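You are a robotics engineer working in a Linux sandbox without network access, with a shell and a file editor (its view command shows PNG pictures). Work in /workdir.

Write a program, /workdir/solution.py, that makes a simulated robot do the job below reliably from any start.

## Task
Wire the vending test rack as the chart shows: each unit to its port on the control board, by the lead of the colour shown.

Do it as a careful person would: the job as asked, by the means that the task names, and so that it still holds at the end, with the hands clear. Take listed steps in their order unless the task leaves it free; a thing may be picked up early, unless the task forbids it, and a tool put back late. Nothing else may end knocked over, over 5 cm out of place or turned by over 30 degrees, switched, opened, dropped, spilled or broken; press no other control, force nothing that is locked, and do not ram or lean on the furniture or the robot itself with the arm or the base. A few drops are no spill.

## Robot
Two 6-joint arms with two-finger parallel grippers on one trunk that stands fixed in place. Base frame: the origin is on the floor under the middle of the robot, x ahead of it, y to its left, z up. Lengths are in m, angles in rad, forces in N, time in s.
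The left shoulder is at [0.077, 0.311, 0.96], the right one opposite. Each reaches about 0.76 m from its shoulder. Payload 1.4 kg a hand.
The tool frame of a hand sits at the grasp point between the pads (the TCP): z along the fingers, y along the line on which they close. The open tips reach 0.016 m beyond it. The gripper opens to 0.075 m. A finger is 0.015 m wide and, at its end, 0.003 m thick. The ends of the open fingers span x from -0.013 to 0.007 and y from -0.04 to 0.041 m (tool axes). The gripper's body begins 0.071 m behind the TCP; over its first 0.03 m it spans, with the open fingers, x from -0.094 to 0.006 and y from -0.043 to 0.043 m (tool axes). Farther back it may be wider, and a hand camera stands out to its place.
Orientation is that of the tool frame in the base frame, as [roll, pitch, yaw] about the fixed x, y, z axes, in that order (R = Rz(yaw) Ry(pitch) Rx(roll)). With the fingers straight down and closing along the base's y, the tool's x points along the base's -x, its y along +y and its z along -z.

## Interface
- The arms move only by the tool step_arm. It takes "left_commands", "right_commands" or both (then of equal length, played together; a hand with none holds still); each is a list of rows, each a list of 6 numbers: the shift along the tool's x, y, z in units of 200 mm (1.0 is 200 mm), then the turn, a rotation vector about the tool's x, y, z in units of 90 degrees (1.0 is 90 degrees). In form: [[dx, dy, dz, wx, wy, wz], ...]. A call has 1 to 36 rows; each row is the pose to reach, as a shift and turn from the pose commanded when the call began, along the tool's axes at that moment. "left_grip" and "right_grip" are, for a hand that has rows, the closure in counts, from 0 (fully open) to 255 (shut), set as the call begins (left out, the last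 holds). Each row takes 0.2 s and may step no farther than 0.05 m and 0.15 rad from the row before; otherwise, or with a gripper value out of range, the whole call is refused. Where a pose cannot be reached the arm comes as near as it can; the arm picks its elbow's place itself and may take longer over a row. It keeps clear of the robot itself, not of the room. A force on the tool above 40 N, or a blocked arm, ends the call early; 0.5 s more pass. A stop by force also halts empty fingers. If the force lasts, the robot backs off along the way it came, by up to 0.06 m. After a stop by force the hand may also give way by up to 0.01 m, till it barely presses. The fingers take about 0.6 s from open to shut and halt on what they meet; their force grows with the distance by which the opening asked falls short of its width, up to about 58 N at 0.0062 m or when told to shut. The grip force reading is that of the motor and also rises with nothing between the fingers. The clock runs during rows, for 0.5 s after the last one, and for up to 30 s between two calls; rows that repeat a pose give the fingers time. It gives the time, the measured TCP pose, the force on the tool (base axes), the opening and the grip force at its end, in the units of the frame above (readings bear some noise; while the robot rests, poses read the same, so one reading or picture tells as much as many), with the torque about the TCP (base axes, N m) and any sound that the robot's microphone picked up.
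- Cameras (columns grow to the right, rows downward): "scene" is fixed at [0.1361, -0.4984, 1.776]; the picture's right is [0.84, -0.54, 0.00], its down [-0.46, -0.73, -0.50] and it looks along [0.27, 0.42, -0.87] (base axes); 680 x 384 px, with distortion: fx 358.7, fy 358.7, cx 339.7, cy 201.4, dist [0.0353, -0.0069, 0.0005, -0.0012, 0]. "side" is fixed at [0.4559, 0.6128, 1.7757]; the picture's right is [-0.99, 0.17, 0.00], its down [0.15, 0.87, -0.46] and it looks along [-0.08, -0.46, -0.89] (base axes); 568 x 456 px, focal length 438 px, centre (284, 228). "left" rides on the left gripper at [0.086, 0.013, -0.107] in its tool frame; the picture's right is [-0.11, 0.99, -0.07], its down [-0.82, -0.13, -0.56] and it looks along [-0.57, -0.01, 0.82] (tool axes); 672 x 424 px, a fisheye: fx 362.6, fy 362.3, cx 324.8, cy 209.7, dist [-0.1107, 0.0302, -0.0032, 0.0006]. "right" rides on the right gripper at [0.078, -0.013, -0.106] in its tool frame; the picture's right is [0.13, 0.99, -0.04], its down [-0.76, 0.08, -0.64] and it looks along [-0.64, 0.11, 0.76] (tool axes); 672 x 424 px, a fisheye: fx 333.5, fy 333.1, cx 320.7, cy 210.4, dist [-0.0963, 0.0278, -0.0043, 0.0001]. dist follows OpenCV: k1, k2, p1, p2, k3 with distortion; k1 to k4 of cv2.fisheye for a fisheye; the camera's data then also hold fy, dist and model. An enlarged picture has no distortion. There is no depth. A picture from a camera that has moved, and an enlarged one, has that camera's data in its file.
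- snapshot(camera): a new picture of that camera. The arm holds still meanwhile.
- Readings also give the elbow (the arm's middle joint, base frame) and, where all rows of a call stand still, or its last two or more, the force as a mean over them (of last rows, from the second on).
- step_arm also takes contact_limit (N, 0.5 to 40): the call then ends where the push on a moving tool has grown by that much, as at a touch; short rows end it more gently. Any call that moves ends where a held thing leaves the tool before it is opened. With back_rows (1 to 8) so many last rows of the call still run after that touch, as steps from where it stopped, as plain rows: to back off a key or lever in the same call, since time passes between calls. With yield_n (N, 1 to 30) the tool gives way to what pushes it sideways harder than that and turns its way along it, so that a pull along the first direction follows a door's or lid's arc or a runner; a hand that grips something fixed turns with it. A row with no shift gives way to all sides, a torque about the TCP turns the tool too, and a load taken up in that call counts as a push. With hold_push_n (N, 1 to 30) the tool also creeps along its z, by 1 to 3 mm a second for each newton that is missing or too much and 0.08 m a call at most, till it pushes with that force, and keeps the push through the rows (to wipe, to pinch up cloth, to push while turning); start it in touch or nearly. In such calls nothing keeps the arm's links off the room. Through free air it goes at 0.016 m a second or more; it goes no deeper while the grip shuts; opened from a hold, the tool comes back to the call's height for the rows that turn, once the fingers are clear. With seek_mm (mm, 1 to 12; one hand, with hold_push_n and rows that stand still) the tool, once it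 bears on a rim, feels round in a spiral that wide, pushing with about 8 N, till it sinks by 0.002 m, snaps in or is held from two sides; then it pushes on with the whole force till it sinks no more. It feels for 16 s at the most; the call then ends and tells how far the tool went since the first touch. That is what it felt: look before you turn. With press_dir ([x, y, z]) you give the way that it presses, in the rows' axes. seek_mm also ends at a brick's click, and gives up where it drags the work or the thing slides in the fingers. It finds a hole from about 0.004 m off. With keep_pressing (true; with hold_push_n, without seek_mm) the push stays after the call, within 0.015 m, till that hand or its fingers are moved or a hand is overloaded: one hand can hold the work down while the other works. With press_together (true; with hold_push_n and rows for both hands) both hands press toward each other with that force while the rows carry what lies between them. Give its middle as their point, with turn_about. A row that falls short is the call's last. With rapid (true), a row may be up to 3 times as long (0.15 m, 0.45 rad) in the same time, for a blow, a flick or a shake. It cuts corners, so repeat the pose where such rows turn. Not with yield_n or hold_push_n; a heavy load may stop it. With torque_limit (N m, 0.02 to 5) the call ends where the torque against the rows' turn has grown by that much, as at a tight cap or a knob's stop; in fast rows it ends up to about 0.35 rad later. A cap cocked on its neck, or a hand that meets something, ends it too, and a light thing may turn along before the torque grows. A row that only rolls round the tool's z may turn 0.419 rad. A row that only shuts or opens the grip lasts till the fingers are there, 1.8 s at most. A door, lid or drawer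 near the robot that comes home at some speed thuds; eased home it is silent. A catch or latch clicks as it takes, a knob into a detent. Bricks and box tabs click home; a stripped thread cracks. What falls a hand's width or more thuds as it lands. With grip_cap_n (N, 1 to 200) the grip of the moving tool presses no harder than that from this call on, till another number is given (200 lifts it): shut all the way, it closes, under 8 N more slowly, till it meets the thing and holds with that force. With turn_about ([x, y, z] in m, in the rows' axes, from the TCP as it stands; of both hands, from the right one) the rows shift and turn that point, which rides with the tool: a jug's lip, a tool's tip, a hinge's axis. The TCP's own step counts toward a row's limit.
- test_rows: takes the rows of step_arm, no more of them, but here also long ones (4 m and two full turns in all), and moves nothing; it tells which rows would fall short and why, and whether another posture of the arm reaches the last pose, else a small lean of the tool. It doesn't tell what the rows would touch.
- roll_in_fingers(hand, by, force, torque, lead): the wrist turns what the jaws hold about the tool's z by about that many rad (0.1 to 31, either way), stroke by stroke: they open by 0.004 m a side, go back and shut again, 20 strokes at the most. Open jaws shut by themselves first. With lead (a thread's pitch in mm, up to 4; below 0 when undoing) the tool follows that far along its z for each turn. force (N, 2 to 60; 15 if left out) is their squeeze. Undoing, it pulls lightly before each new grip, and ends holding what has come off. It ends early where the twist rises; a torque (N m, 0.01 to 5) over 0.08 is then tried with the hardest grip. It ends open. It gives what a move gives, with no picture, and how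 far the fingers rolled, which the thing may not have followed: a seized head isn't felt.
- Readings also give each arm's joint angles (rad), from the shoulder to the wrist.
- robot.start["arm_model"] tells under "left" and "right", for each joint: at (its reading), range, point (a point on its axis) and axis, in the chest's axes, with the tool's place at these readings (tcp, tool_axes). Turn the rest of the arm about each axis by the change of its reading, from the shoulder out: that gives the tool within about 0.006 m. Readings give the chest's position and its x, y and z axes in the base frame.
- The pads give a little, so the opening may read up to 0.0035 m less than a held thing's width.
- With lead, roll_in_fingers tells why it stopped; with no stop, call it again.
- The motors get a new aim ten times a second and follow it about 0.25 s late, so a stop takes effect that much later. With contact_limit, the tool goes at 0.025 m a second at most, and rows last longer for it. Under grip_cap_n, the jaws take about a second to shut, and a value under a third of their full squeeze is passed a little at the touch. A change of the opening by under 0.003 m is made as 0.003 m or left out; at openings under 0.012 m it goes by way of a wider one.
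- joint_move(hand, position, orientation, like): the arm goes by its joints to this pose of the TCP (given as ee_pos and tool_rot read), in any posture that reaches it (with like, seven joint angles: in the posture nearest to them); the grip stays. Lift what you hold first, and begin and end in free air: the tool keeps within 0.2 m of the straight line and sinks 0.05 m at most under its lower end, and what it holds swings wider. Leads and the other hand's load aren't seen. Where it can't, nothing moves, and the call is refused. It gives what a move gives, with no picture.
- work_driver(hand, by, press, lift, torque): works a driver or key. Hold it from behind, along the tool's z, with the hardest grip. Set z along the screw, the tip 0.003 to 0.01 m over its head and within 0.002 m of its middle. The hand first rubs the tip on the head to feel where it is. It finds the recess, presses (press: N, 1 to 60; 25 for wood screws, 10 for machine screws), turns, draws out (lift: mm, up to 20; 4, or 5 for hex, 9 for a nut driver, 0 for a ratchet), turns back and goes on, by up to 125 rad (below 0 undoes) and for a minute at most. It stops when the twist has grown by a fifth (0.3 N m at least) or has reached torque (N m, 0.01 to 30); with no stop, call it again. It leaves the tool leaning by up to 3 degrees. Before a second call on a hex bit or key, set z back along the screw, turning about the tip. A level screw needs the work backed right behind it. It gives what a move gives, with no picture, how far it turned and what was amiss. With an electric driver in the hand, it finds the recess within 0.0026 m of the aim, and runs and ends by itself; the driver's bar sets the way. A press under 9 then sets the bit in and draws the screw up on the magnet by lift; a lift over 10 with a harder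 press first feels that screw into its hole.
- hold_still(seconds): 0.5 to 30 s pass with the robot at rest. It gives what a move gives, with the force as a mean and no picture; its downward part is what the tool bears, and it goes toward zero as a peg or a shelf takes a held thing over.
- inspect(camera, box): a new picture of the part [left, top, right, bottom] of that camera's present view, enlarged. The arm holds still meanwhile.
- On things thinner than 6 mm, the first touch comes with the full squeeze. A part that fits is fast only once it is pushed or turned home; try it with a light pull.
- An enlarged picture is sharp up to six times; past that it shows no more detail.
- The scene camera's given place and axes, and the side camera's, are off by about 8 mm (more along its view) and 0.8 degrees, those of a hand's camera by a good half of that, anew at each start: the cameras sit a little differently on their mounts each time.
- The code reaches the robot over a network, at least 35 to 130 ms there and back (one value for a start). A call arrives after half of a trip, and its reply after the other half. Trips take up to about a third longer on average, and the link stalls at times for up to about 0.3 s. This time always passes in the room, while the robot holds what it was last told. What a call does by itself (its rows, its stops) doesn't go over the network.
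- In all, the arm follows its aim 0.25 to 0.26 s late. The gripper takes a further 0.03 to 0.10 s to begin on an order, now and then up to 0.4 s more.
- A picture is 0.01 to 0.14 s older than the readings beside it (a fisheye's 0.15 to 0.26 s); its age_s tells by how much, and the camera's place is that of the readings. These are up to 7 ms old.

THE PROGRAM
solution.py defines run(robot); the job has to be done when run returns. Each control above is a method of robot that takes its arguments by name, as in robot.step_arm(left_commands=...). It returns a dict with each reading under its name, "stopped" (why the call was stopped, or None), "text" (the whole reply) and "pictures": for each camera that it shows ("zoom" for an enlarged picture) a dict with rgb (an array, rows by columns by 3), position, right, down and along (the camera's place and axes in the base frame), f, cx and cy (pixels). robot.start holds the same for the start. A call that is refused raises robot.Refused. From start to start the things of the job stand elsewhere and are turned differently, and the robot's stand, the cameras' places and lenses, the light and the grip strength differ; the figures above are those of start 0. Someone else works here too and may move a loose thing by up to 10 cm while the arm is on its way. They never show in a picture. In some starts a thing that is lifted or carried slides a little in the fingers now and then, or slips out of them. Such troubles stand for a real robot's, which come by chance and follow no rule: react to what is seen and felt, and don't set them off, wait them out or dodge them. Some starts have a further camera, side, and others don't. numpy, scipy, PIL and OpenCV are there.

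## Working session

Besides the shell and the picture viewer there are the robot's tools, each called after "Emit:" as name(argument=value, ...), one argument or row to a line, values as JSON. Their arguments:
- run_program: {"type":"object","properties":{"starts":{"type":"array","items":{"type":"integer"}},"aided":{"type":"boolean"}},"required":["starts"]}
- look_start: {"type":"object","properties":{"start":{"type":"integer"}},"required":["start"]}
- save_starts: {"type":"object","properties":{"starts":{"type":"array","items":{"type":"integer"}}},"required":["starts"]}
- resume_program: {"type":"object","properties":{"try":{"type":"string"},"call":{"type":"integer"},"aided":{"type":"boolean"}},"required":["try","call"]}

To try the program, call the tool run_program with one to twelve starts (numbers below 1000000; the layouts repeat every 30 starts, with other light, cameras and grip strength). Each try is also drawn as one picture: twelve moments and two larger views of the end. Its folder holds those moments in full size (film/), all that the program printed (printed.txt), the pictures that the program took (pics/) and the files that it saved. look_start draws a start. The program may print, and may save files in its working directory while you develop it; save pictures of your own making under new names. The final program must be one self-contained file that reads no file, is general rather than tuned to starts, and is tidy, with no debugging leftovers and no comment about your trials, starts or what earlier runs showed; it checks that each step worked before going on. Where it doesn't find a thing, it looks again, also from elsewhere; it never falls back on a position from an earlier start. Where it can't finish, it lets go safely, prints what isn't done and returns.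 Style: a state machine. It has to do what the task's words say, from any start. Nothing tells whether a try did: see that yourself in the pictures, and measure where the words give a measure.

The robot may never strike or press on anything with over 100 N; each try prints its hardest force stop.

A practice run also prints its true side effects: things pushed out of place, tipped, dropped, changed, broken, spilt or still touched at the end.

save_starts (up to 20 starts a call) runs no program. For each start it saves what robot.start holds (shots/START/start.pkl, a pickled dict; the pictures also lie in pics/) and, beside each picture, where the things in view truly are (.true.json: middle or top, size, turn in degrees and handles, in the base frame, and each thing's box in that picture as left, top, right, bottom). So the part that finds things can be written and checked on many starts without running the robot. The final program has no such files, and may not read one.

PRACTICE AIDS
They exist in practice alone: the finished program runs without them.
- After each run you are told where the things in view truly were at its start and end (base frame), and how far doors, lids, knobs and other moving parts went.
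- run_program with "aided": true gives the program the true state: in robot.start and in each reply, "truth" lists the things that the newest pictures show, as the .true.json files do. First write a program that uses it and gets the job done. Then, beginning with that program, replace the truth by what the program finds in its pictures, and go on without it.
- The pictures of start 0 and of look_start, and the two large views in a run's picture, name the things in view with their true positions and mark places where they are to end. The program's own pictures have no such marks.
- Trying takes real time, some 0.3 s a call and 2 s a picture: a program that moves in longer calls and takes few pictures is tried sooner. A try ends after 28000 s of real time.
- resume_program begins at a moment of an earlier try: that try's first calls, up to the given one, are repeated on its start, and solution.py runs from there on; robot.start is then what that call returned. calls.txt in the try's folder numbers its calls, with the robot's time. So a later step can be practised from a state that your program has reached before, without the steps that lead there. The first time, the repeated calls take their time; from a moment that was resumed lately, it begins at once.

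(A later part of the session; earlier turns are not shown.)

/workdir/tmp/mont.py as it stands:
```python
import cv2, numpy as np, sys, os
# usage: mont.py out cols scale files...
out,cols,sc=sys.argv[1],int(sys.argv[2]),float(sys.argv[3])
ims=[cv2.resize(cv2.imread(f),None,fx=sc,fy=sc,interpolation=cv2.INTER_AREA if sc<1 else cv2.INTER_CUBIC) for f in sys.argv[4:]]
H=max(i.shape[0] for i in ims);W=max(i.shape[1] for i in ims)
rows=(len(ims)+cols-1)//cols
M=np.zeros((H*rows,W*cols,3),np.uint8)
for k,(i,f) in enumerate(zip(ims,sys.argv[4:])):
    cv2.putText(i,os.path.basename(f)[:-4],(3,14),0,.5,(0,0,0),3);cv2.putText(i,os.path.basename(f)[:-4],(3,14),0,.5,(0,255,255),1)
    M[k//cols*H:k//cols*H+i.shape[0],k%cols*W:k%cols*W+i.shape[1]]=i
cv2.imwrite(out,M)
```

Emit:
run_program(
  starts=[5],
  aided=true,
)

```text
start 5: the program ran to its end; ended at 41 s after 45 calls; force stops 0; side effects: none; picture: runs/004_start5/film.png
truly, at the start (base frame, m): yellow lead middle [0.573, 0.325, 0.738]; yellow plug middle [0.666, 0.343, 0.743], turned -83.0 degrees; yellow plug middle [0.674, 0.274, 0.743], turned -83.0 degrees; blue lead middle [0.302, 0.04, 0.739]; blue plug middle [0.374, 0.09, 0.743], turned -79.0 degrees; blue plug middle [0.388, 0.022, 0.743], turned -79.0 degrees; green lead middle [0.293, -0.108, 0.739]; green plug middle [0.381, -0.099, 0.743], turned -107.0 degrees; green plug middle [0.36, -0.165, 0.743], turned -107.0 degrees; white lead middle [0.393, -0.358, 0.738]; white plug middle [0.507, -0.355, 0.743], turned -107.0 degrees; white plug middle [0.487, -0.422, 0.743], turned -107.0 degrees; red lead middle [0.479, -0.534, 0.737]; red plug middle [0.577, -0.464, 0.743], turned -71.0 degrees; red plug middle [0.6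, -0.53, 0.743], turned -71.0 degrees; vending test rack middle [0.506, -0.007, 0.798], turned -96.0 degrees
truly, at the end (base frame, m): yellow lead middle [0.573, 0.325, 0.738]; yellow plug middle [0.666, 0.343, 0.743], turned -83.0 degrees; yellow plug middle [0.674, 0.274, 0.743], turned -83.0 degrees; blue lead middle [0.302, 0.04, 0.739]; blue plug middle [0.374, 0.09, 0.743], turned -79.0 degrees; blue plug middle [0.388, 0.022, 0.743], turned -79.0 degrees; green lead middle [0.293, -0.108, 0.739]; green plug middle [0.381, -0.099, 0.743], turned -107.0 degrees; green plug middle [0.36, -0.165, 0.743], turned -107.0 degrees; white lead middle [0.393, -0.358, 0.738]; white plug middle [0.507, -0.355, 0.743], turned -107.0 degrees; white plug middle [0.487, -0.422, 0.743], turned -107.0 degrees; red lead middle [0.479, -0.534, 0.737]; red plug middle [0.577, -0.464, 0.743], turned -71.0 degrees; red plug middle [0.6, -0.53, 0.743], turned -71.0 degrees; vending test rack middle [0.506, -0.007, 0.798], turned -96.0 degrees
 [] 16.1 0.6
left [0.38 0.06 0.8 ] err [ 0.6  1.3 -1.5] [ 0.32  0.35 -0.06] [1.5, -1.7, -0.9] None [] 17.1 0.9
left [0.38  0.061 0.8  ] err [ 0.   1.  -1.4] [ 0.32  0.35 -0.06] [1.4, -1.4, -0.7] None [] 18.1 0.6
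left [0.38  0.062 0.8  ] err [-0.7  1.  -1.6] [ 0.32  0.35 -0.06] [2.5, -1.2, -0.4] None [] 19.1 0.6
left [0.38  0.063 0.8  ] err [-0.9  0.8 -1.7] [ 0.32  0.35 -0.06] [2.3, -0.3, -1.0] None [] 20.1 0.6
left [0.38  0.064 0.8  ] err [-1.2  0.6 -1.7] [0.27 0.41 0.02] [1.4, -1.1, -0.3] None [] 21.1 0.6
left [0.38  0.065 0.8  ] err [-1.4  0.5 -1.7] [ 0.42  0.34 -0.01] [0.9, -2.0, 0.2] None [] 22.1 0.6
left [0.38  0.066 0.8  ] err [-1.   0.2 -2.3] [ 0.42  0.34 -0.01] [1.1, -1.4, -1.4] None [] 23.0 0.9
left [0.38  0.065 0.8  ] err [-1.1  1.2 -2.3] [ 0.42  0.34 -0.01] [1.0, -1.1, -0.5] None [] 24.0 0.6
left [0.38  0.064 0.8  ] err [-1.4  1.7 -2.4] [ 0.42  0.34 -0.01] [0.7, -0.8, 0.5] None [] 25.0 0.6
left [0.38  0.063 0.8  ] err [-1.8  1.9 -2.3] [ 0.42  0.34 -0.06] [-1.5, 0.6, -0.6] None [] 26.0 0.6
left [0.38  0.062 0.8  ] err [-1.8  2.4 -2. ] [ 0.27  0.35 -0.15] [0.0, 0.2, -0.1] None [] 27.0 0.7
left [0.38  0.061 0.8  ] err [-1.4  2.7 -1.6] [ 0.21  0.24 -0.12] [-1.0, 1.2, -0.1] None [] 27.9 0.6
left [0.38 0.06 0.8 ] err [ 0.   2.3 -0.3] [-0.01  0.09 -0.12] [-1.4, 2.1, 0.6] None [] 28.9 0.9
left [0.38  0.06  0.801] err [ 0.4  1.4 -0.3] [-0.01  0.09 -0.12] [-1.0, 1.3, -0.4] None [] 29.9 0.6
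left [0.38  0.06  0.802] err [ 0.1  1.7 -1.4] [ 0.1   0.2  -0.18] [-0.3, 0.9, -0.4] None [] 30.9 0.6
left [0.38  0.06  0.803] err [-0.8  1.9 -2.6] [ 0.21  0.24 -0.12] [-0.2, 0.7, 0.1] None [] 31.9 0.6
left [0.38  0.06  0.804] err [-0.8  2.1 -3.4] [ 0.22  0.36 -0.12] [1.2, 0.0, -0.9] None [] 32.9 0.6
left [0.38  0.06  0.805] err [-1.1  2.8 -3.9] [ 0.29  0.58 -0.15] [-0.3, 0.4, -1.0] None [] 33.9 0.7
left [0.38  0.06  0.806] err [-0.9  2.  -2.9] [ 0.22  0.36 -0.06] [1.1, 0.3, -0.2] None [] 34.8 0.9
left [0.38  0.06  0.805] err [-0.8  2.4 -2.3] [ 0.23  0.47 -0.12] [1.2, -1.1, 2.0] None [] 35.8 0.8
left [0.38  0.06  0.804] err [-0.7  2.  -1. ] [ 0.22  0.36 -0.06] [0.1, 1.2, 0.6] None [] 36.8 0.7
left [0.38  0.06  0.803] err [-0.7  2.   0. ] [ 0.22  0.36 -0.06] [0.4, 1.4, 1.0] None [] 37.8 0.6
left [0.38  0.06  0.802] err [0.2 1.1 1.3] [ 0.04  0.2  -0.1 ] [-0.2, 0.7, 0.8] None [] 38.8 0.7
left [0.38  0.06  0.801] err [0.2 0.7 2.1] [ 0.03  0.09 -0.1 ] [0.3, 0.9, 0.7] None [] 39.8 0.6
left [0.38 0.06 0.8 ] err [0.4 0.4 2.9] [-0.17  0.05 -0.1 ] [0.5, 0.7, 0.3] None [] 40.7 1.0
```

```bash
cd /workdir; head -c 5500 runs/004_start5/printed.txt; ls runs/004_start5/pics/*.png; python3 tmp/mont.py tmp/a.png 2 1 $(ls runs/004_start5/pics/*.png | grep -v 000_)
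```

```text
/workdir/runs/004_start5
right [ 0.3  -0.45  1.  ] err [-1.9 -1.  -0.1] [-0.3  -0.06 -0.11] [-5.1, 2.7, -4.5] None [] 1.8 1.2
left [0.36 0.06 0.9 ] err [-1.3 -1.2  1.1] [-0.34  0.36 -0.21] [4.9, -5.2, 0.8] None [] 3.4 1.0
clock: 3.4
left_ee_pos: [0.3587, 0.0588, 0.9011]
left_tool_rot: [-3.134, 0.518, 3.037]
left_contact_force: [4.9, -5.2, 0.8]
left_moment: [-0.02, 0.11, 0.02]
left_width: 0.075
left_grasp_force: 0.0
left_joint angles: [0.745, 0.22, 0.0, 1.927, 0.562, 1.866, 0.574]
left_elbow: [0.1169, 0.247, 1.218]
right_ee_pos: [0.2985, -0.451, 0.9999]
right_tool_rot: [-3.138, -0.002, 3.138]
right_contact_force: [-2.0, 1.2, -0.8]
right_moment: [-0.04, 0.01, -0.05]
right_width: 0.075
right_grasp_force: 0.2
right_joint angles: [-0.489, 0.187, 0.0, 1.543, 1.414, 1.574, -0.485]
right_elbow: [0.1209, -0.3319, 1.2189]
left joints allow a turn about the tool's z of: [2.793, -1.396]
chest position: [0.0001, 0.0, 0.9599]
chest axes: [[1.0, 0.0, 0.0], [0.0, 1.0, 0.0], [0.0, 0.0, 1.0]] dict_keys(['stopped', 'text', 'clock', 'left_ee_pos', 'left_tool_rot', 'left_contact_force', 'left_moment', 'left_width', 'left_grasp_force', 'left_joint angles', 'left_elbow', 'right_ee_pos', 'right_tool_rot', 'right_contact_force', 'right_moment', 'right_width', 'right_grasp_force', 'right_joint angles', 'right_elbow', "left joints allow a turn about the tool's z of", 'chest position', 'chest axes', 'truth', 'pictures'])
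1.0636274814605713 taken dict_keys(['stopped', 'text', 'taken', 'truth', 'pictures'])
left [0.38 0.06 0.8 ] err [ 0.3 -1.7  3.4] [-0.21 -0.29 -0.1 ] [0.8, 0.5, 3.5] None [] 4.6 0.8
0.8590257167816162 {'position': array([0.2527, 0.0807, 0.8523]), 'right': array([0.2076, 0.975 , 0.0796]), 'down': array([ 0.3501, -0.15  ,  0.9246]), 'along': array([ 0.9134, -0.164 , -0.3725]), 'f': 537.0, 'cx': 322.3, 'cy': 435.5, 'age_s': 0.189} (672, 672, 3) 1.59 times; it has an f, cx and cy of its own
{'position': array([0.2527, 0.0807, 0.8523]), 'right': array([0.2076, 0.975 , 0.0795]), 'down': array([ 0.3501, -0.15  ,  0.9246]), 'along': array([ 0.9134, -0.164 , -0.3725]), 'f': 280.9, 'cx': 602.3, 'cy': 602.3, 'age_s': 0.189} (672, 672, 3) 0.83 times; it has an f, cx and cy of its own
{'position': array([0.2527, 0.0807, 0.8523]), 'right': array([0.2077, 0.975 , 0.0795]), 'down': array([ 0.3501, -0.15  ,  0.9246]), 'along': array([ 0.9134, -0.1641, -0.3725]), 'f': 156.7, 'cx': 335.8, 'cy': 335.8, 'age_s': 0.2} (672, 672, 3) 0.46 times; it has an f, cx and cy of its own
left [0.381 0.06  0.8  ] err [-0.2 -0.2  1.7] [-0.09 -0.07  0.08] [-1.8, 1.0, -0.1] None [] 6.3 0.8
left [0.382 0.06  0.8  ] err [-1.1  0.6  0.7] [-0.02 -0.02 -0.  ] [-1.1, 0.8, 0.2] None [] 7.3 0.6
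left [0.383 0.06  0.8  ] err [-1.1  0.8  0.4] [0.09 0.08 0.05] [-1.2, 1.2, 0.9] None [] 8.3 0.7
left [0.384 0.06  0.8  ] err [-2.1  0.8  0.4] [0.09 0.08 0.05] [-0.9, 1.0, 0.9] None [] 9.3 0.7
left [0.385 0.06  0.8  ] err [-1.4  0.3  0.4] [-0.02 -0.02 -0.  ] [-1.6, 0.9, 0.2] None [] 10.2 0.6
left [0.386 0.06  0.8  ] err [-0.9  0.2  1.2] [-0.04 -0.08  0.1 ] [-1.3, 1.3, 0.0] None [] 11.2 0.9
left [0.385 0.06  0.8  ] err [0.  0.1 1.2] [-0.04 -0.08  0.1 ] [-1.9, 0.8, 0.7] None [] 12.2 0.6
left [0.384 0.06  0.8  ] err [ 0.8 -0.1  1.3] [-0.04 -0.08 -0.01] [-0.4, 1.4, 0.4] None [] 13.2 0.6
left [0.383 0.06  0.8  ] err [0.9 0.  0.9] [ 0.03 -0.03 -0.09] [0.2, -1.2, 0.0] None [] 14.2 0.6
left [0.382 0.06  0.8  ] err [ 0.5  0.2 -0.1] [ 0.09  0.08 -0.18] [1.5, -1.0, 0.5] None [] 15.2 0.6
left [0.381 0.06  0.8  ] err [-0.3  1.4 -1.5] [ 0.32  0.35 -0.06] [1.6, -0.7, 0.1] None [] 16.1 0.6
left [0.38 0.06 0.8 ] err [ 0.6  1.3 -1.5] [ 0.32  0.35 -0.06] [1.5, -1.7, -0.9] None [] 17.1 0.9
left [0.38  0.061 0.8  ] err [ 0.   1.  -1.4] [ 0.32  0.35 -0.06] [1.4, -1.4, -0.7] None [] 18.1 0.6
left [0.38  0.062 0.8  ] err [-0.7  1.  -1.6] [ 0.32  0.35 -0.06] [2.5, -1.2, -0.4] None [] 19.1 0.6
left [0.38  0.063 0.8  ] err [-0.9  0.8 -1.7] [ 0.32  0.35 -0.06] [2.3, -0.3, -1.0] None [] 20.1 0.6
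left [0.38  0.064 0.8  ] err [-1.2  0.6 -1.7] [0.27 0.41 0.02] [1.4, -1.1, -0.3] None [] 21.1 0.6
left [0.38  0.065 0.8  ] err [-1.4  0.5 -1.7] [ 0.42  0.34 -0.01] [0.9, -2.0, 0.2] None [] 22.1 0.6
left [0.38  0.066 0.8  ] err [-1.   0.2 -2.3] [ 0.42  0.34 -0.01] [1.1, -1.4, -1.4] None [] 23.0 0.9
left [0.38  0.065 0.8  ] err [-1.1  1.2 -2.3] [ 0.42  0.34 -0.01] [1.0, -1.1, -0.5] None [] 24.0 0.6
left [0.38  0.064 0.8  ] err [-1.4  1.7 -2.4] [ 0.42  0.34 -0.01] [0.7, -0.8, 0.5] None [] 25.0 0.6
left [0.38  0.063 0.8  ] err [-1.8  1.9 -2.3] [ 0.42  0.34 -0.06] [-1.5, 0.6, -0.6] None [] 26.0 0.6
left [0.38  0.062 0.8  ] err [-1.8  2.4 -2. ] [ 0.27  0.35 -0.15] [0.0, 0.2, -0.1] None [] 27.0 0.7
left [0.38  0.061 0.8  ] err [-1.4  2.7 -1.6] [ 0.21  0.24 -0.12] [-1.0, 1.2, -0.1] None [] 27.9 0.6
left [0.38 0.06 0.8 ] err [ 0.   2.3 -0.3] [-0.01  0.09 -0.12] [-1.4, 2.1, 0.6] None [] 28.9 0.9
left [0.38  0.06  0.801] err [ 0.4  1.4 -0.3] [-0.01  0.09 -0.12] [-1.0, 1.3, -0.4] None [] 29.9 0.6
left [0.38  0.06  0.802] err [ 0.1  1.7 -1.4] [ 0.1   0.2  -0.18] [-0.3, 0.9, -0.4] None [] 30.9 0.6
left [0.38  0.06  0.803] err [-0.8  1.9 -2.6] [ 0.21  0.24 -0.12] [-0.2, 0.7, 0.1] None [] 31.9 0.6
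left [0.38  0.06  0.804] err [-0.8  2.1 -3.4] [ 0.22  0.36 -0.12] [1.2, 0.0, -0.9] None [] 32.9 0.6
left [0.38  0.06  0.805] err [-1.1  2.8 -3.9] [ 0.29  0.58 -0.15] [-0.3, 0.4, -1.0] None [] 33.9 0.7
left [0.38  0.06  0.806] err [-0.9  2.  -2.9] [ 0.22  0.36 -0.06] [1.1, 0.3, -0.2] None [] 34.8 0.9
left [0.38  0.06  0.805]runs/004_start5/pics/000_left.png
runs/004_start5/pics/000_right.png
runs/004_start5/pics/000_scene.png
runs/004_start5/pics/000_side.png
runs/004_start5/pics/003_left.png
runs/004_start5/pics/005_left.png
runs/004_start5/pics/006_zoom.png
runs/004_start5/pics/007_zoom.png
runs/004_start5/pics/008_zoom.png
runs/004_start5/pics/010_zoom.png
```

View /workdir/tmp/a.png

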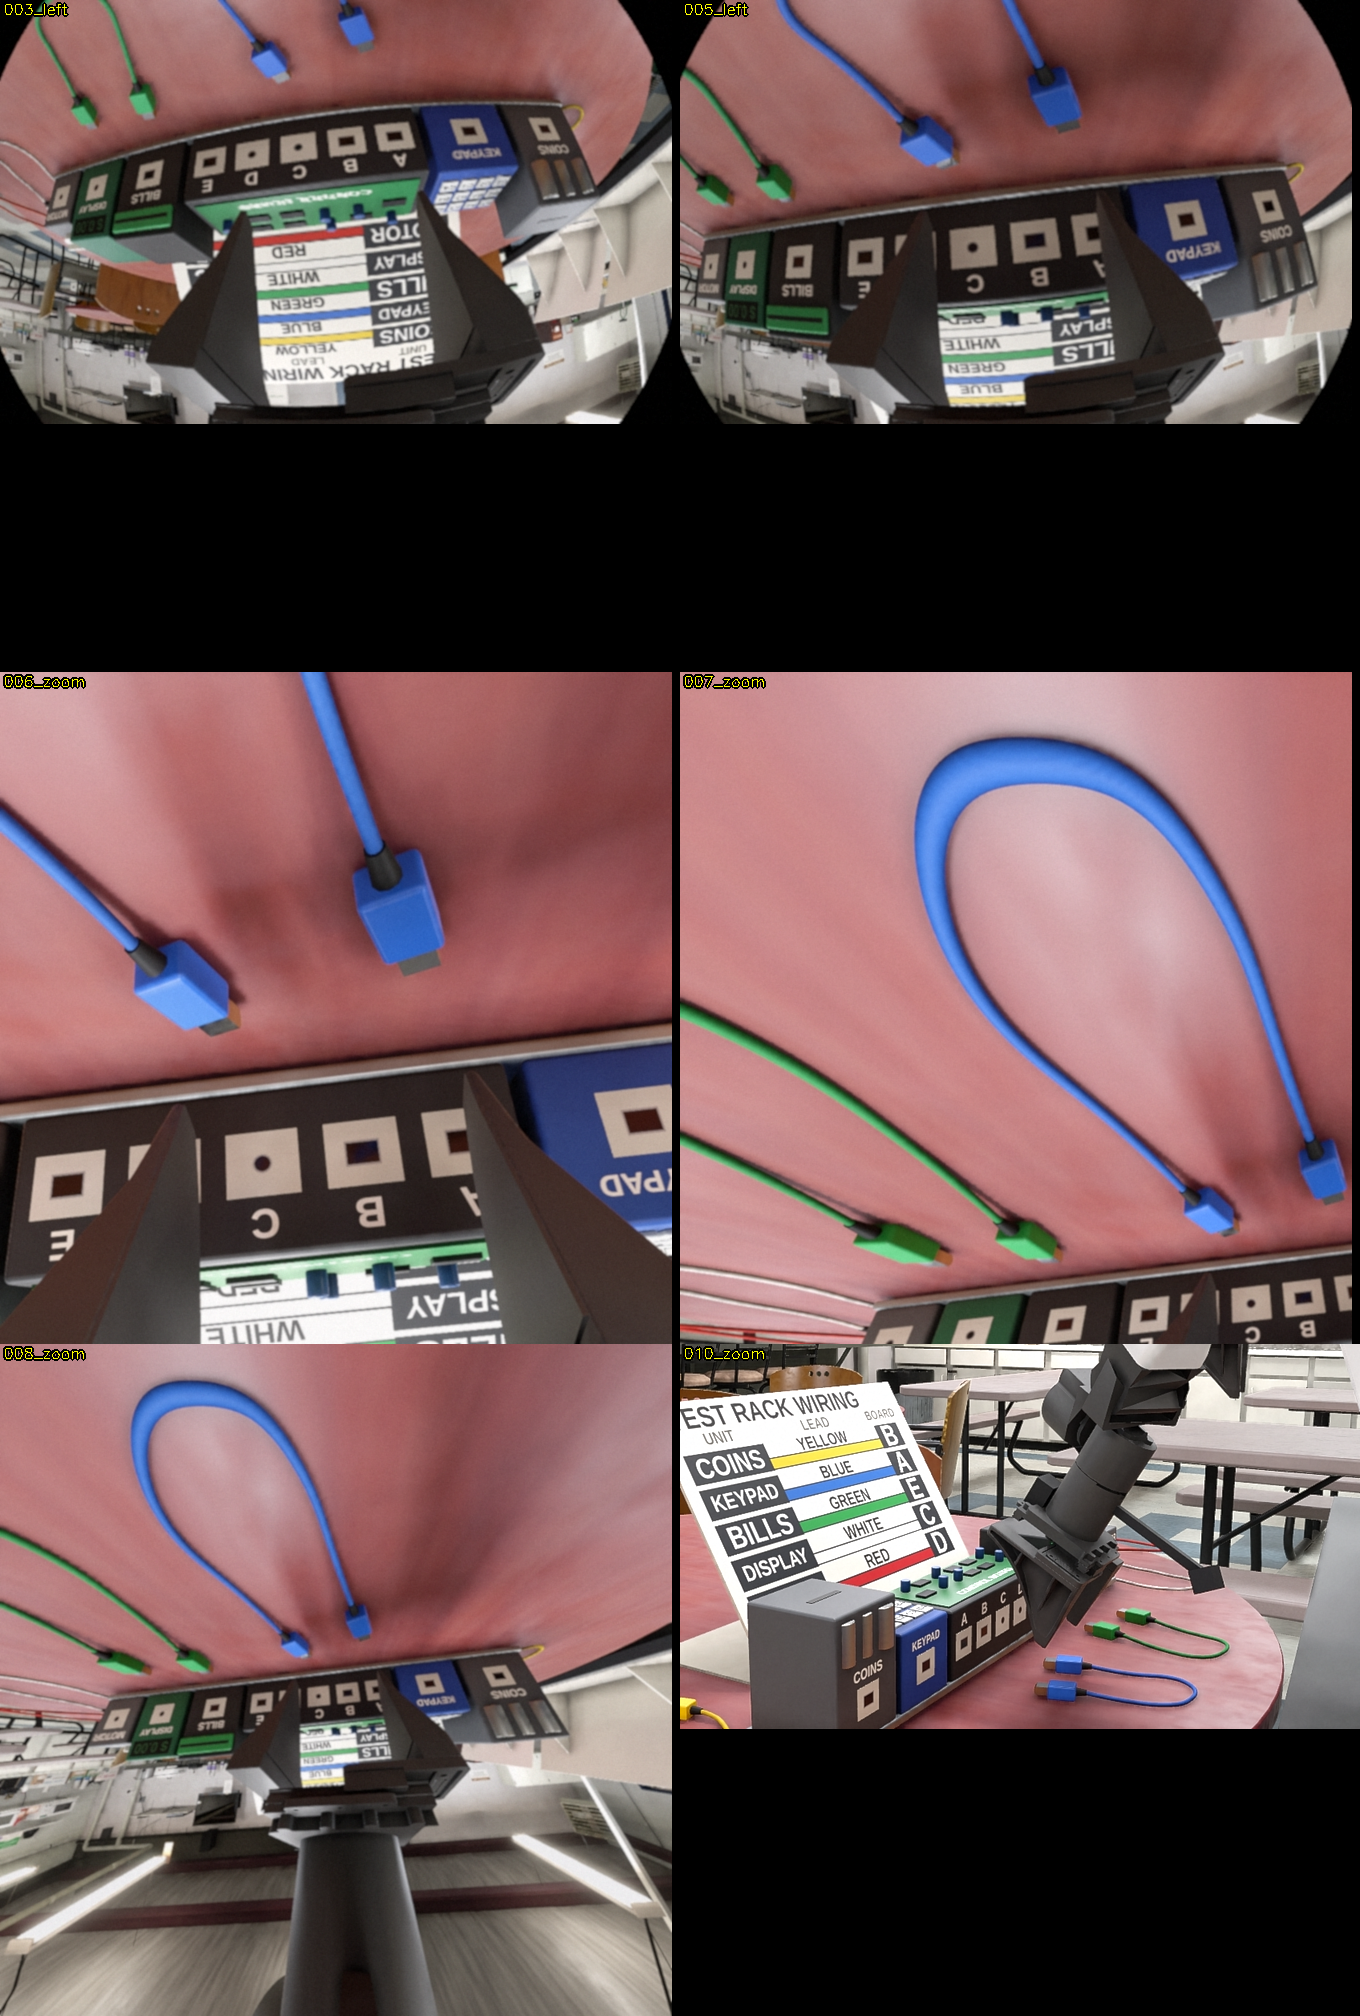

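```bash
cd /workdir; mkdir -p dev; sed -n '1,/^def run/p' solution.py | head -n -1 > dev/lib0.py; cat > solution.py <<'E'
import sys; sys.path.insert(0,'/workdir/dev')
from lib0 import *
import cv2
def proj(c,P):
    X=np.array([c['right'],c['down'],c['along']])@(np.array(P)-c['position'])
    K=np.array([[c['f'],0,c['cx']],[0,c.get('fy',c['f']),c['cy']],[0,0,1]])
    if c.get('model')=='fisheye': return cv2.fisheye.projectPoints(X.reshape(1,1,3),np.zeros(3),np.zeros(3),K,np.array(c['dist']))[0].ravel()
    return cv2.projectPoints(X.reshape(1,1,3),np.zeros(3),np.zeros(3),K,np.array(c.get('dist',np.zeros(5))))[0].ravel()
def zoom(robot,cam,c,P,h):
    u=proj(c,P); w=h*(1.77 if cam=='scene' else 1.25 if cam=='side' else 1)
    try: return robot.inspect(camera=cam,box=[int(u[0]-w),int(u[1]-h),int(u[0]+w),int(u[1]+h)])
    except robot.Refused as e: print(e)
def run(robot):
    a=Arm(robot,'left');b=Arm(robot,'right')
    S=robot.start['pictures']
    b.go([.3,-.45,1.0])
    a.go([.30,.45,1.0],tool(np.radians(22),0))
    zoom(robot,'scene',S['scene'],a.p+[0,0,.06],70)
    a.go([.30,.45,1.0],tool(np.radians(-68),0),left_grip=190,hold=3)
    zoom(robot,'scene',S['scene'],a.p+[0,0,.04],50)
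    a.go([.30,.45,1.0],tool(0,0),left_grip=0,hold=3)
    for P in ([.666,.343,.743],[.374,.09,.743],[.487,-.422,.743]):
        zoom(robot,'side',S['side'],P,30)
    for y,z in ((.25,.86),(.12,.84),(0,.88)):
        a.go([.37,y,z],tool(-.1,.5),hold=2)
        robot.inspect(camera='left',box=[100,60,550,260])
    a.go([.30,.45,1.0],tool(0,0))
    for y,z in ((0,.86),(-.12,.84),(-.24,.86)):
        b.go([.34,y,z],tool(-.1,.5),hold=2)
        robot.inspect(camera='right',box=[100,60,550,260])
    b.go([.5,-.42,.81],tool(-1,.2),hold=2)
    c=robot.snapshot(camera='right')['pictures']['right']
    zoom(robot,'right',c,[.487,-.422,.743],70)
    zoom(robot,'right',c,[.577,-.464,.743],60)
E
```

```text
(no output)
```

Emit:
run_program(
  starts=[5],
  aided=true,
)

```text
start 5: the program ran to its end; ended at 32 s after 26 calls; force stops 0; side effects: none; picture: runs/005_start5/film.png
truly, at the start (base frame, m): yellow lead middle [0.573, 0.325, 0.738]; yellow plug middle [0.666, 0.343, 0.743], turned -83.0 degrees; yellow plug middle [0.674, 0.274, 0.743], turned -83.0 degrees; blue lead middle [0.302, 0.04, 0.739]; blue plug middle [0.374, 0.09, 0.743], turned -79.0 degrees; blue plug middle [0.388, 0.022, 0.743], turned -79.0 degrees; green lead middle [0.293, -0.108, 0.739]; green plug middle [0.381, -0.099, 0.743], turned -107.0 degrees; green plug middle [0.36, -0.165, 0.743], turned -107.0 degrees; white lead middle [0.393, -0.358, 0.738]; white plug middle [0.507, -0.355, 0.743], turned -107.0 degrees; white plug middle [0.487, -0.422, 0.743], turned -107.0 degrees; red lead middle [0.479, -0.534, 0.737]; red plug middle [0.577, -0.464, 0.743], turned -71.0 degrees; red plug middle [0.6, -0.53, 0.743], turned -71.0 degrees; vending test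 rack middle [0.506, -0.007, 0.798], turned -96.0 degrees
truly, at the end (base frame, m): yellow lead middle [0.573, 0.325, 0.738]; yellow plug middle [0.666, 0.343, 0.743], turned -83.0 degrees; yellow plug middle [0.674, 0.274, 0.743], turned -83.0 degrees; blue lead middle [0.302, 0.04, 0.739]; blue plug middle [0.374, 0.09, 0.743], turned -79.0 degrees; blue plug middle [0.388, 0.022, 0.743], turned -79.0 degrees; green lead middle [0.293, -0.108, 0.739]; green plug middle [0.381, -0.099, 0.743], turned -107.0 degrees; green plug middle [0.36, -0.165, 0.743], turned -107.0 degrees; white lead middle [0.393, -0.358, 0.738]; white plug middle [0.507, -0.355, 0.743], turned -107.0 degrees; white plug middle [0.487, -0.422, 0.743], turned -107.0 degrees; red lead middle [0.479, -0.534, 0.737]; red plug middle [0.577, -0.464, 0.743], turned -71.0 degrees; red plug middle [0.6, -0.53, 0.743], turned -71.0 degrees; vending test rack middle [0.506, -0.007, 0.798], turned -96.0 degrees
right [ 0.3  -0.45  1.  ] err [-1.9 -1.  -0.1] [-0.3  -0.06 -0.11] [-5.1, 2.7, -4.5] None [] 1.8 1.3
left [0.3  0.45 1.  ] err [-0.6  0.   0. ] [ 0.15  0.18 -0.19] [-5.4, -4.0, -4.5] None [] 4.6 1.8
left [0.3  0.45 1.  ] err [ 0.2  1.3 -0.7] [0.07 0.13 0.13] [1.0, 0.4, -0.5] None [] 8.6 2.6
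left [0.3  0.45 1.  ] err [-0.3 -0.9  0.1] [ 0.09 -0.11 -0.49] [-1.6, -1.3, -0.9] None [] 11.9 2.0
left [0.37 0.25 0.86] err [-0.7 -1.2  2.2] [-0.45 -0.18 -0.39] [0.6, 0.5, 0.6] None [] 14.6 1.5
left [0.37 0.12 0.84] err [-1.7  0.8  0.6] [-0.39 -0.02 -0.36] [-1.5, 1.5, -0.6] None [] 16.5 1.2
left [0.37 0.   0.88] err [-1.4  0.2  1.4] [-0.39 -0.02 -0.36] [-2.0, 1.2, -0.4] None [] 18.4 1.1
left [0.3  0.45 1.  ] err [ 0.3 -1.8 -0.1] [-0.09 -0.11  0.09] [-6.1, -2.8, -4.6] None [] 21.4 2.0
right [0.34 0.   0.86] err [-0.2 -1.3  0.4] [-0.02  0.06  0.12] [-1.5, -3.2, 0.1] None [] 24.8 2.5
right [ 0.34 -0.12  0.84] err [ 0.3  0.1 -1. ] [-0.54 -0.01 -0.04] [1.6, 1.0, 0.3] None [] 26.7 1.2
right [ 0.34 -0.24  0.86] err [1.  0.9 0.4] [-0.3  -0.14 -0.02] [6.2, 2.5, -0.2] None [] 28.6 1.2
right [ 0.5  -0.42  0.81] err [0.6 1.8 2.5] [-0.14 -0.2   0.39] [-2.6, 0.4, 0.8] None [] 31.4 1.9
```

```bash
cd /workdir; F=($(ls runs/005_start5/pics/*zoom.png)); echo ${F[@]}; python3 tmp/mont.py tmp/a.png 3 1 ${F[@]:0:5} ; python3 tmp/mont.py tmp/b.png 2 1 ${F[5]} ${F[9]} ${F[11]} ${F[12]}
```

```text
runs/005_start5/pics/003_zoom.png runs/005_start5/pics/006_zoom.png runs/005_start5/pics/008_zoom.png runs/005_start5/pics/009_zoom.png runs/005_start5/pics/010_zoom.png runs/005_start5/pics/013_zoom.png runs/005_start5/pics/015_zoom.png runs/005_start5/pics/017_zoom.png runs/005_start5/pics/021_zoom.png runs/005_start5/pics/024_zoom.png runs/005_start5/pics/026_zoom.png runs/005_start5/pics/029_zoom.png runs/005_start5/pics/030_zoom.png
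```

View /workdir/tmp/a.png

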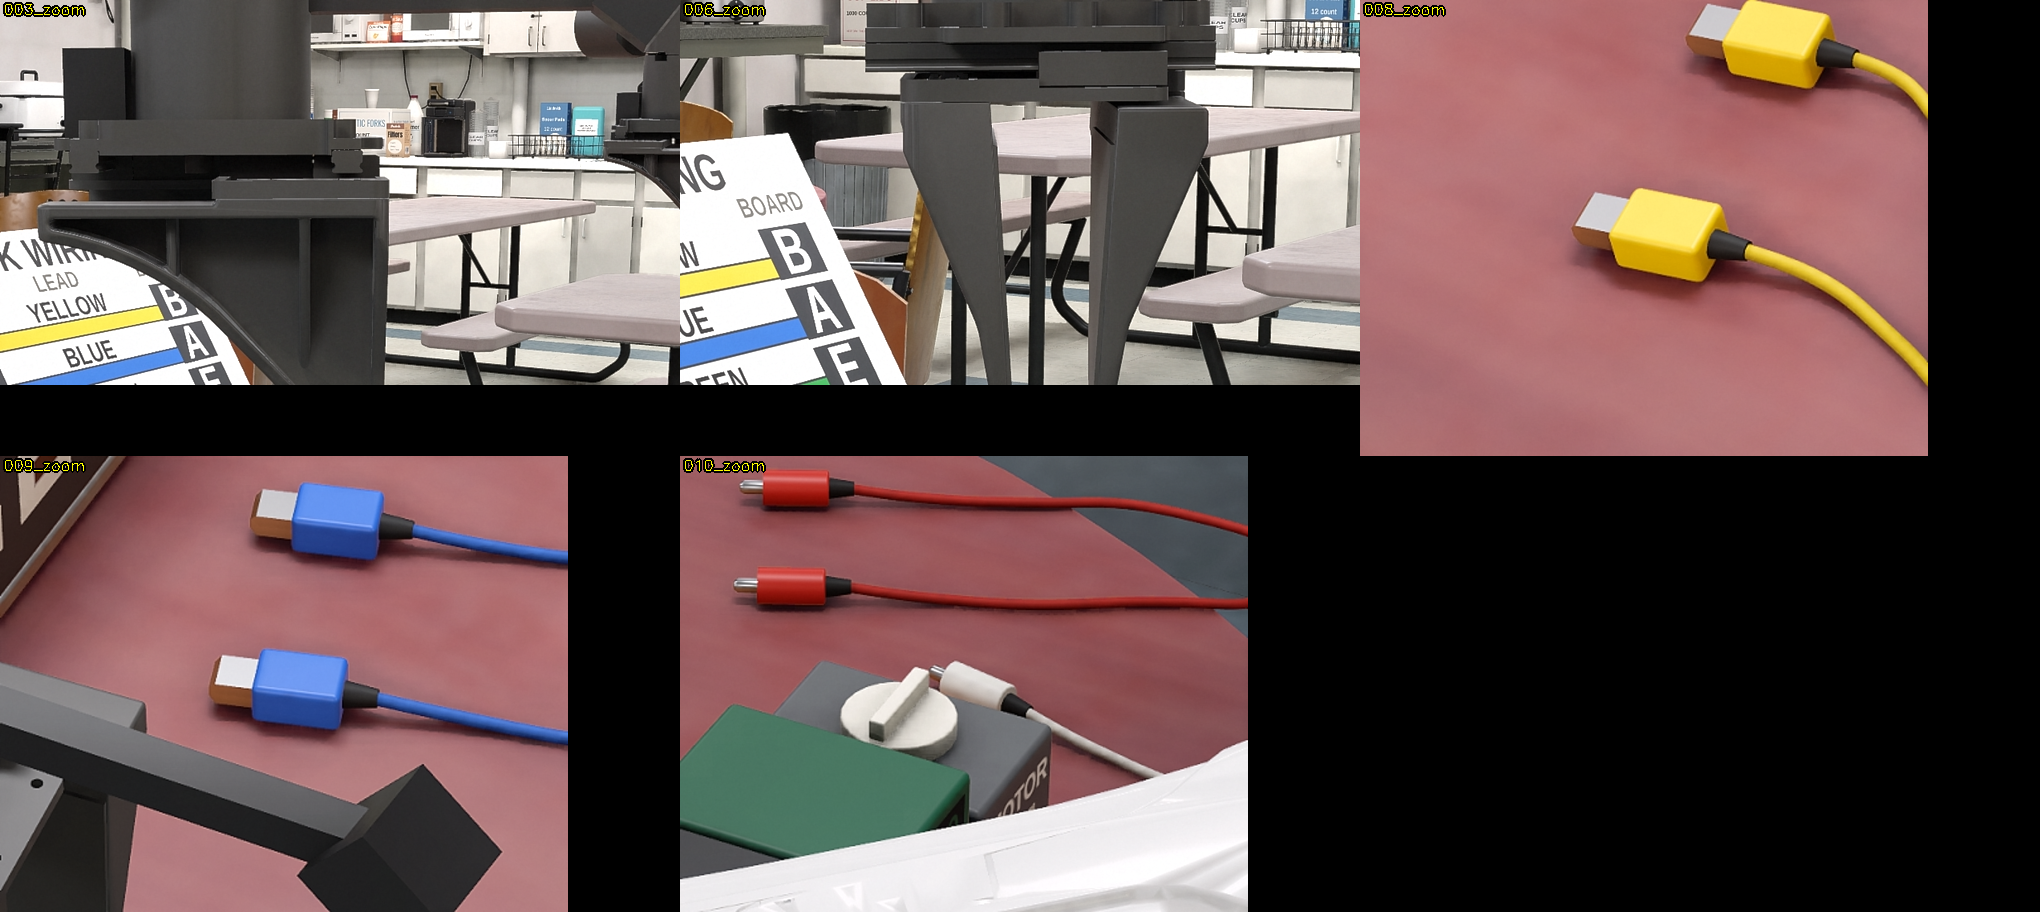

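View /workdir/tmp/b.png

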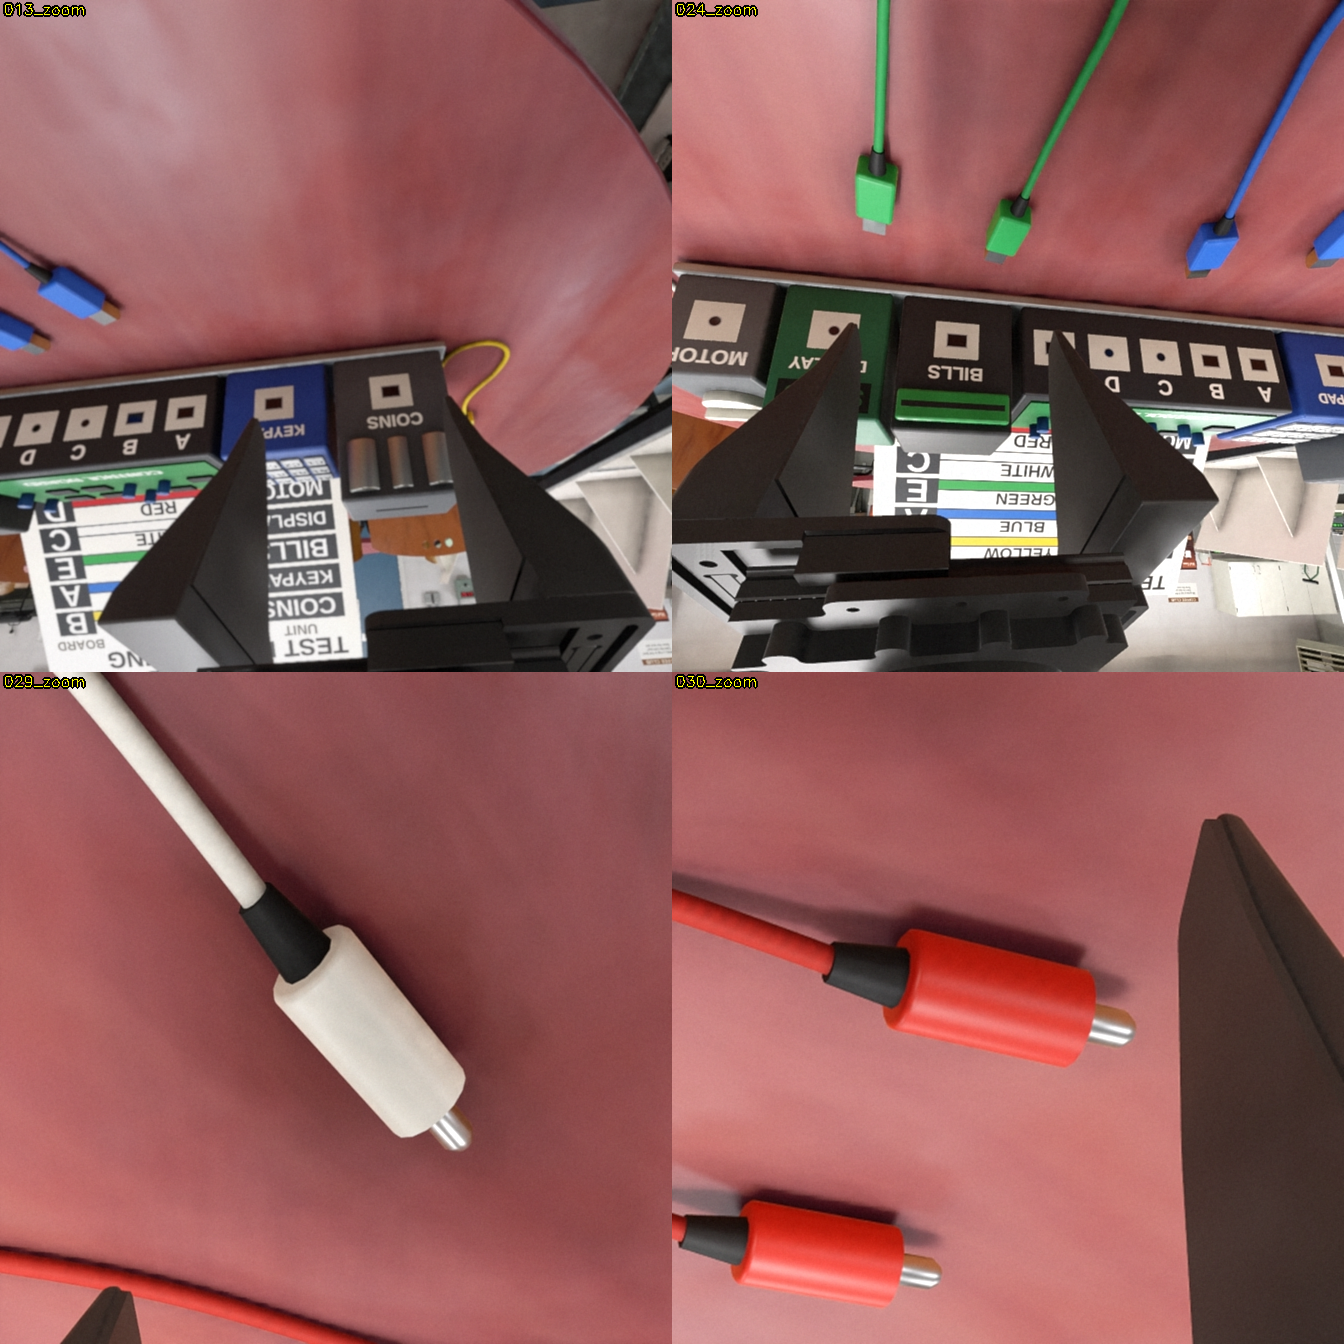

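```bash
cd /workdir; cat > dev/v0.py <<'E'
import cv2, json, numpy as np
from scipy.spatial.transform import Rotation as Rot
from scipy.optimize import least_squares
from scipy.ndimage import map_coordinates
def load(f):
    c=json.load(open(f[:-4]+'.json')); c={k:np.array(v) if isinstance(v,list) else v for k,v in c.items()}
    c['rgb']=cv2.imread(f)[:,:,::-1].copy(); c['R']=Rot.from_matrix(np.array([c['right'],c['down'],c['along']]).T).as_matrix(); return c
def ray(c,u):
    u=np.atleast_2d(u); return np.c_[(u[:,0]-c['cx'])/c['f'],(u[:,1]-c['cy'])/c['f'],np.ones(len(u))]@c['R'].T
def onplane(c,u,p0,n):
    r=ray(c,u); t=((np.array(p0)-c['position'])@n)/(r@n); return c['position']+r*t[:,None]
E
cat > tmp/ba.py <<'E'
import sys; sys.path.insert(0,'dev')
from v0 import *
np.set_printoptions(precision=4,suppress=True,linewidth=150)
c=load('runs/005_start5/pics/003_zoom.png')
a=np.radians(22);n=np.array([-np.sin(a),np.cos(a),0]);fw=np.array([np.cos(a),np.sin(a),0]);p=np.array([.2994,.45,1.0])
for u,off in (((40,203),.06),((40,236),.06),((100,250),.06),((170,282),.057),((230,326),.052),((285,383),.047),((388,200),.06),((385,383),.047)):
    P=onplane(c,u,p+n*off,n)[0]-p; print(u,P@fw,P[2])
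fs=[f'runs/005_start5/pics/{k:03d}_zoom.png' for k in (13,15,17,21,24,26)]+['runs/004_start5/pics/006_zoom.png']
Y0=np.array([.265,.185,.12,.085,.05,.015,-.02,-.1,-.185,-.265])
obs=[];cams=[]
for f in fs:
    c=load(f); g=cv2.cvtColor(c['rgb'],cv2.COLOR_RGB2GRAY); mn=c['rgb'].min(2)
    cs,h=cv2.findContours((mn>95).astype(np.uint8),cv2.RETR_CCOMP,cv2.CHAIN_APPROX_NONE)
    for k,q in enumerate(cs):
        if h[0,k,2]<0 or h[0,k,3]>=0 or not 400<cv2.contourArea(q)<12000: continue
        ap=cv2.approxPolyDP(q,3,True)[:,0].astype(float)
        if len(ap)!=4: continue
        L=[]
        for i in range(4):
            A,B=ap[i],ap[(i+1)%4];t=(B-A)/np.linalg.norm(B-A);nn=np.array([-t[1],t[0]]);pts=[]
            for s in np.linspace(.15,.85,20):
                o=np.arange(-4,4.01,.25);P=A+s*(B-A)+o[:,None]*nn
                v=map_coordinates((g/255.)**2.2,P[:,::-1].T,order=1);d=np.abs(np.gradient(v));d=np.maximum(d-.3*d.max(),0);pts.append(d@P/d.sum())
            l=cv2.fitLine(np.array(pts,np.float32),cv2.DIST_L2,0,.01,.01).ravel();L.append(np.array([-l[1],l[0],l[1]*l[2]-l[0]*l[3]]))
        C=np.array([np.cross(L[i-1],L[i]) for i in range(4)]);C=C[:,:2]/C[:,2:]
        a=np.radians(-6);nx=np.array([np.cos(a),np.sin(a),0]);ny=np.array([-np.sin(a),np.cos(a),0]);o=np.array([.506,-.007,.736])-.045*nx
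        W=onplane(c,C,o,nx)-o;yz=np.c_[W@ny,W[:,2]]
        print(f[-12:],yz.mean(0),np.ptp(yz,axis=0))
        obs.append((len(cams),yz.mean(0)[0],np.sign(yz-yz.mean(0)),C))
    cams.append(c)
import pickle;pickle.dump((obs,cams),open('tmp/ba.pkl','wb'))
E
python3 tmp/ba.py
```

```text
(40, 203) 0.08820116231117159 0.06017808158926452
(40, 236) 0.08848929459684093 0.050680771066842656
(100, 250) 0.07108988599080787 0.046663766680845375
(170, 282) 0.051088546178442724 0.03709240657422064
(230, 326) 0.03376903620960837 0.023473003128051895
(285, 383) 0.01737756669863742 0.005418487458713095
(388, 200) -0.012284311002262287 0.06116558355791368
(385, 383) -0.012965457087162487 0.005553785002089473
013_zoom.png [-0.0317  0.048 ] [0.0325 0.0287]
013_zoom.png [0.0119 0.0486] [0.0323 0.0286]
013_zoom.png [0.0551 0.0491] [0.032  0.0283]
013_zoom.png [0.098  0.0497] [0.0318 0.0284]
013_zoom.png [0.2626 0.0518] [0.0306 0.028 ]
015_zoom.png [0.2522 0.2019] [0.0379 0.0226]
015_zoom.png [-0.1475  0.0497] [0.0326 0.0287]
015_zoom.png [-0.0727  0.0498] [0.0322 0.0285]
015_zoom.png [-0.0293  0.0499] [0.032  0.0284]
015_zoom.png [0.0566 0.0501] [0.0316 0.0282]
015_zoom.png [0.099  0.0502] [0.0313 0.0281]
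015_zoom.png [0.2617 0.0505] [0.0306 0.0278]
017_zoom.png [-0.2292  0.0483] [0.0329 0.0289]
017_zoom.png [-0.1425  0.0483] [0.0325 0.0288]
017_zoom.png [-0.0687  0.0483] [0.0319 0.0285]
017_zoom.png [-0.0259  0.0483] [0.0318 0.0285]
017_zoom.png [0.0166 0.0483] [0.0315 0.0283]
017_zoom.png [0.0588 0.0483] [0.0313 0.0281]
017_zoom.png [0.1006 0.0484] [0.0311 0.0281]
017_zoom.png [0.1713 0.0483] [0.0308 0.0279]
021_zoom.png [0.2725 0.0439] [0.0323 0.03  ]
021_zoom.png [0.1821 0.0392] [0.0325 0.0304]
021_zoom.png [0.1105 0.0354] [0.0325 0.0308]
021_zoom.png [0.0249 0.0309] [0.0329 0.031 ]
021_zoom.png [-0.0186  0.0286] [0.033  0.0312]
021_zoom.png [-0.0625  0.0263] [0.0331 0.0314]
021_zoom.png [-0.1385  0.0223] [0.0335 0.0318]
024_zoom.png [0.1103 0.0439] [0.0321 0.03  ]
024_zoom.png [0.0694 0.0416] [0.0322 0.0302]
024_zoom.png [0.028  0.0393] [0.0324 0.0303]
024_zoom.png [-0.0139  0.0369] [0.0326 0.0305]
024_zoom.png [-0.1297  0.0305] [0.033  0.0311]
024_zoom.png [-0.2956  0.0212] [0.0338 0.0318]
026_zoom.png [0.0333 0.0467] [0.0324 0.0302]
026_zoom.png [-0.0077  0.0441] [0.0325 0.0306]
026_zoom.png [-0.0491  0.0414] [0.0326 0.0308]
026_zoom.png [-0.1209  0.0368] [0.0329 0.0311]
026_zoom.png [-0.2056  0.0314] [0.0333 0.0314]
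026_zoom.png [-0.2825  0.0264] [0.0336 0.0319]
006_zoom.png [-0.0683  0.0517] [0.0321 0.0285]
006_zoom.png [0.0175 0.0512] [0.0316 0.0283]
006_zoom.png [0.0599 0.051 ] [0.0314 0.0282]
006_zoom.png [0.1715 0.0504] [0.0311 0.028 ]
```

```bash
cd /workdir; cat > tmp/ba2.py <<'E'
import sys,pickle; sys.path.insert(0,'dev')
from v0 import *
np.set_printoptions(precision=4,suppress=True,linewidth=150)
obs,cams=pickle.load(open('tmp/ba.pkl','rb'))
obs=[o for o in obs if abs(o[1]-.2522)>2e-4]
Y0=np.array([.262,.172,.102,.06,.02,-.02,-.062,-.136,-.218,-.29])
obs=[(c,np.argmin(abs(Y0-y)),s,C) for c,y,s,C in obs]
a=np.radians(-6);Rr=Rot.from_euler('z',a).as_matrix();o=np.array([.506,-.007,.736+.045])-.045*Rr[:,0]
def pose(x,i):
    d=x[12+6*i:18+6*i];c=cams[i]
    return Rot.from_rotvec(d[:3]).as_matrix()@Rr.T@c['R'],Rr.T@(c['position']-o)+d[3:]
def res(x):
    r=[]
    for i,k,s,C in obs:
        R,t=pose(x,i);c=cams[i]
        P=np.c_[np.zeros(4),x[k]+s[:,0]*x[10]/2,s[:,1]*x[11]/2];X=(P-t)@R
        r.append((X[:,:2]/X[:,2:]*c['f']+[c['cx'],c['cy']]-C).ravel())
    r.append(x[12:]*np.tile([1,1,1,10,10,10],len(cams)));r.append([(x[2]-x[6]-4*.042)*1e5, (x[4]-.019)*1e3])
    return np.concatenate(r)
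s=least_squares(res,np.r_[Y0,.031,.028,np.zeros(6*len(cams))],loss='soft_l1',f_scale=.3);x=s.x
print(x[:12]*1000,np.diff(x[:10])*1000,np.std(s.fun));print(x[12:].reshape(-1,6)*[57.3,57.3,57.3,1000,1000,1000])
out=[]
for i in (0,2,3,5):
    R,t=pose(x,i);c=cams[i]
    yy,zz=np.meshgrid(.33-np.arange(1650)*.0004,.1-np.arange(400)*.0004);X=(np.stack([0*yy,yy,zz],-1)-t)@R
    U=(X[...,:2]/X[...,2:]*c['f']+[c['cx'],c['cy']]).astype(np.float32);out.append(cv2.remap(c['rgb'],U,None,cv2.INTER_CUBIC))
cv2.imwrite('tmp/a.png',(255*(np.vstack(out)[:,:,::-1]/255.)**.7).astype(np.uint8))
E
python3 tmp/ba2.py
```

```text
[ 266.7537  174.6526  102.9773   60.9966   19.0034  -23.0076  -65.0227 -136.7685 -219.812  -293.7395   30.8813   27.8683] [-92.1011 -71.6753 -41.9807 -41.9931 -42.0111 -42.0151 -71.7457 -83.0435 -73.9275] 1.1438797452595586
[[ -0.1274   0.4684   1.2012  -0.6     -0.8441  -3.7531]
 [  0.4044   0.2206   1.142    1.3068  -1.5348  -4.7167]
 [  0.7448  -0.1236   1.1024   2.0611  -3.6307  -5.4238]
 [ -2.0377  -2.1442   1.5918   4.227   -6.1379   1.5955]
 [ -2.2693  -1.9896   1.7143   4.0364  -8.9483   2.4602]
 [ -2.6437  -1.6596   1.4922   5.1561 -11.588    4.1152]
 [  0.5783  -0.1705   0.94     1.5654  -3.1218  -7.1774]]
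```

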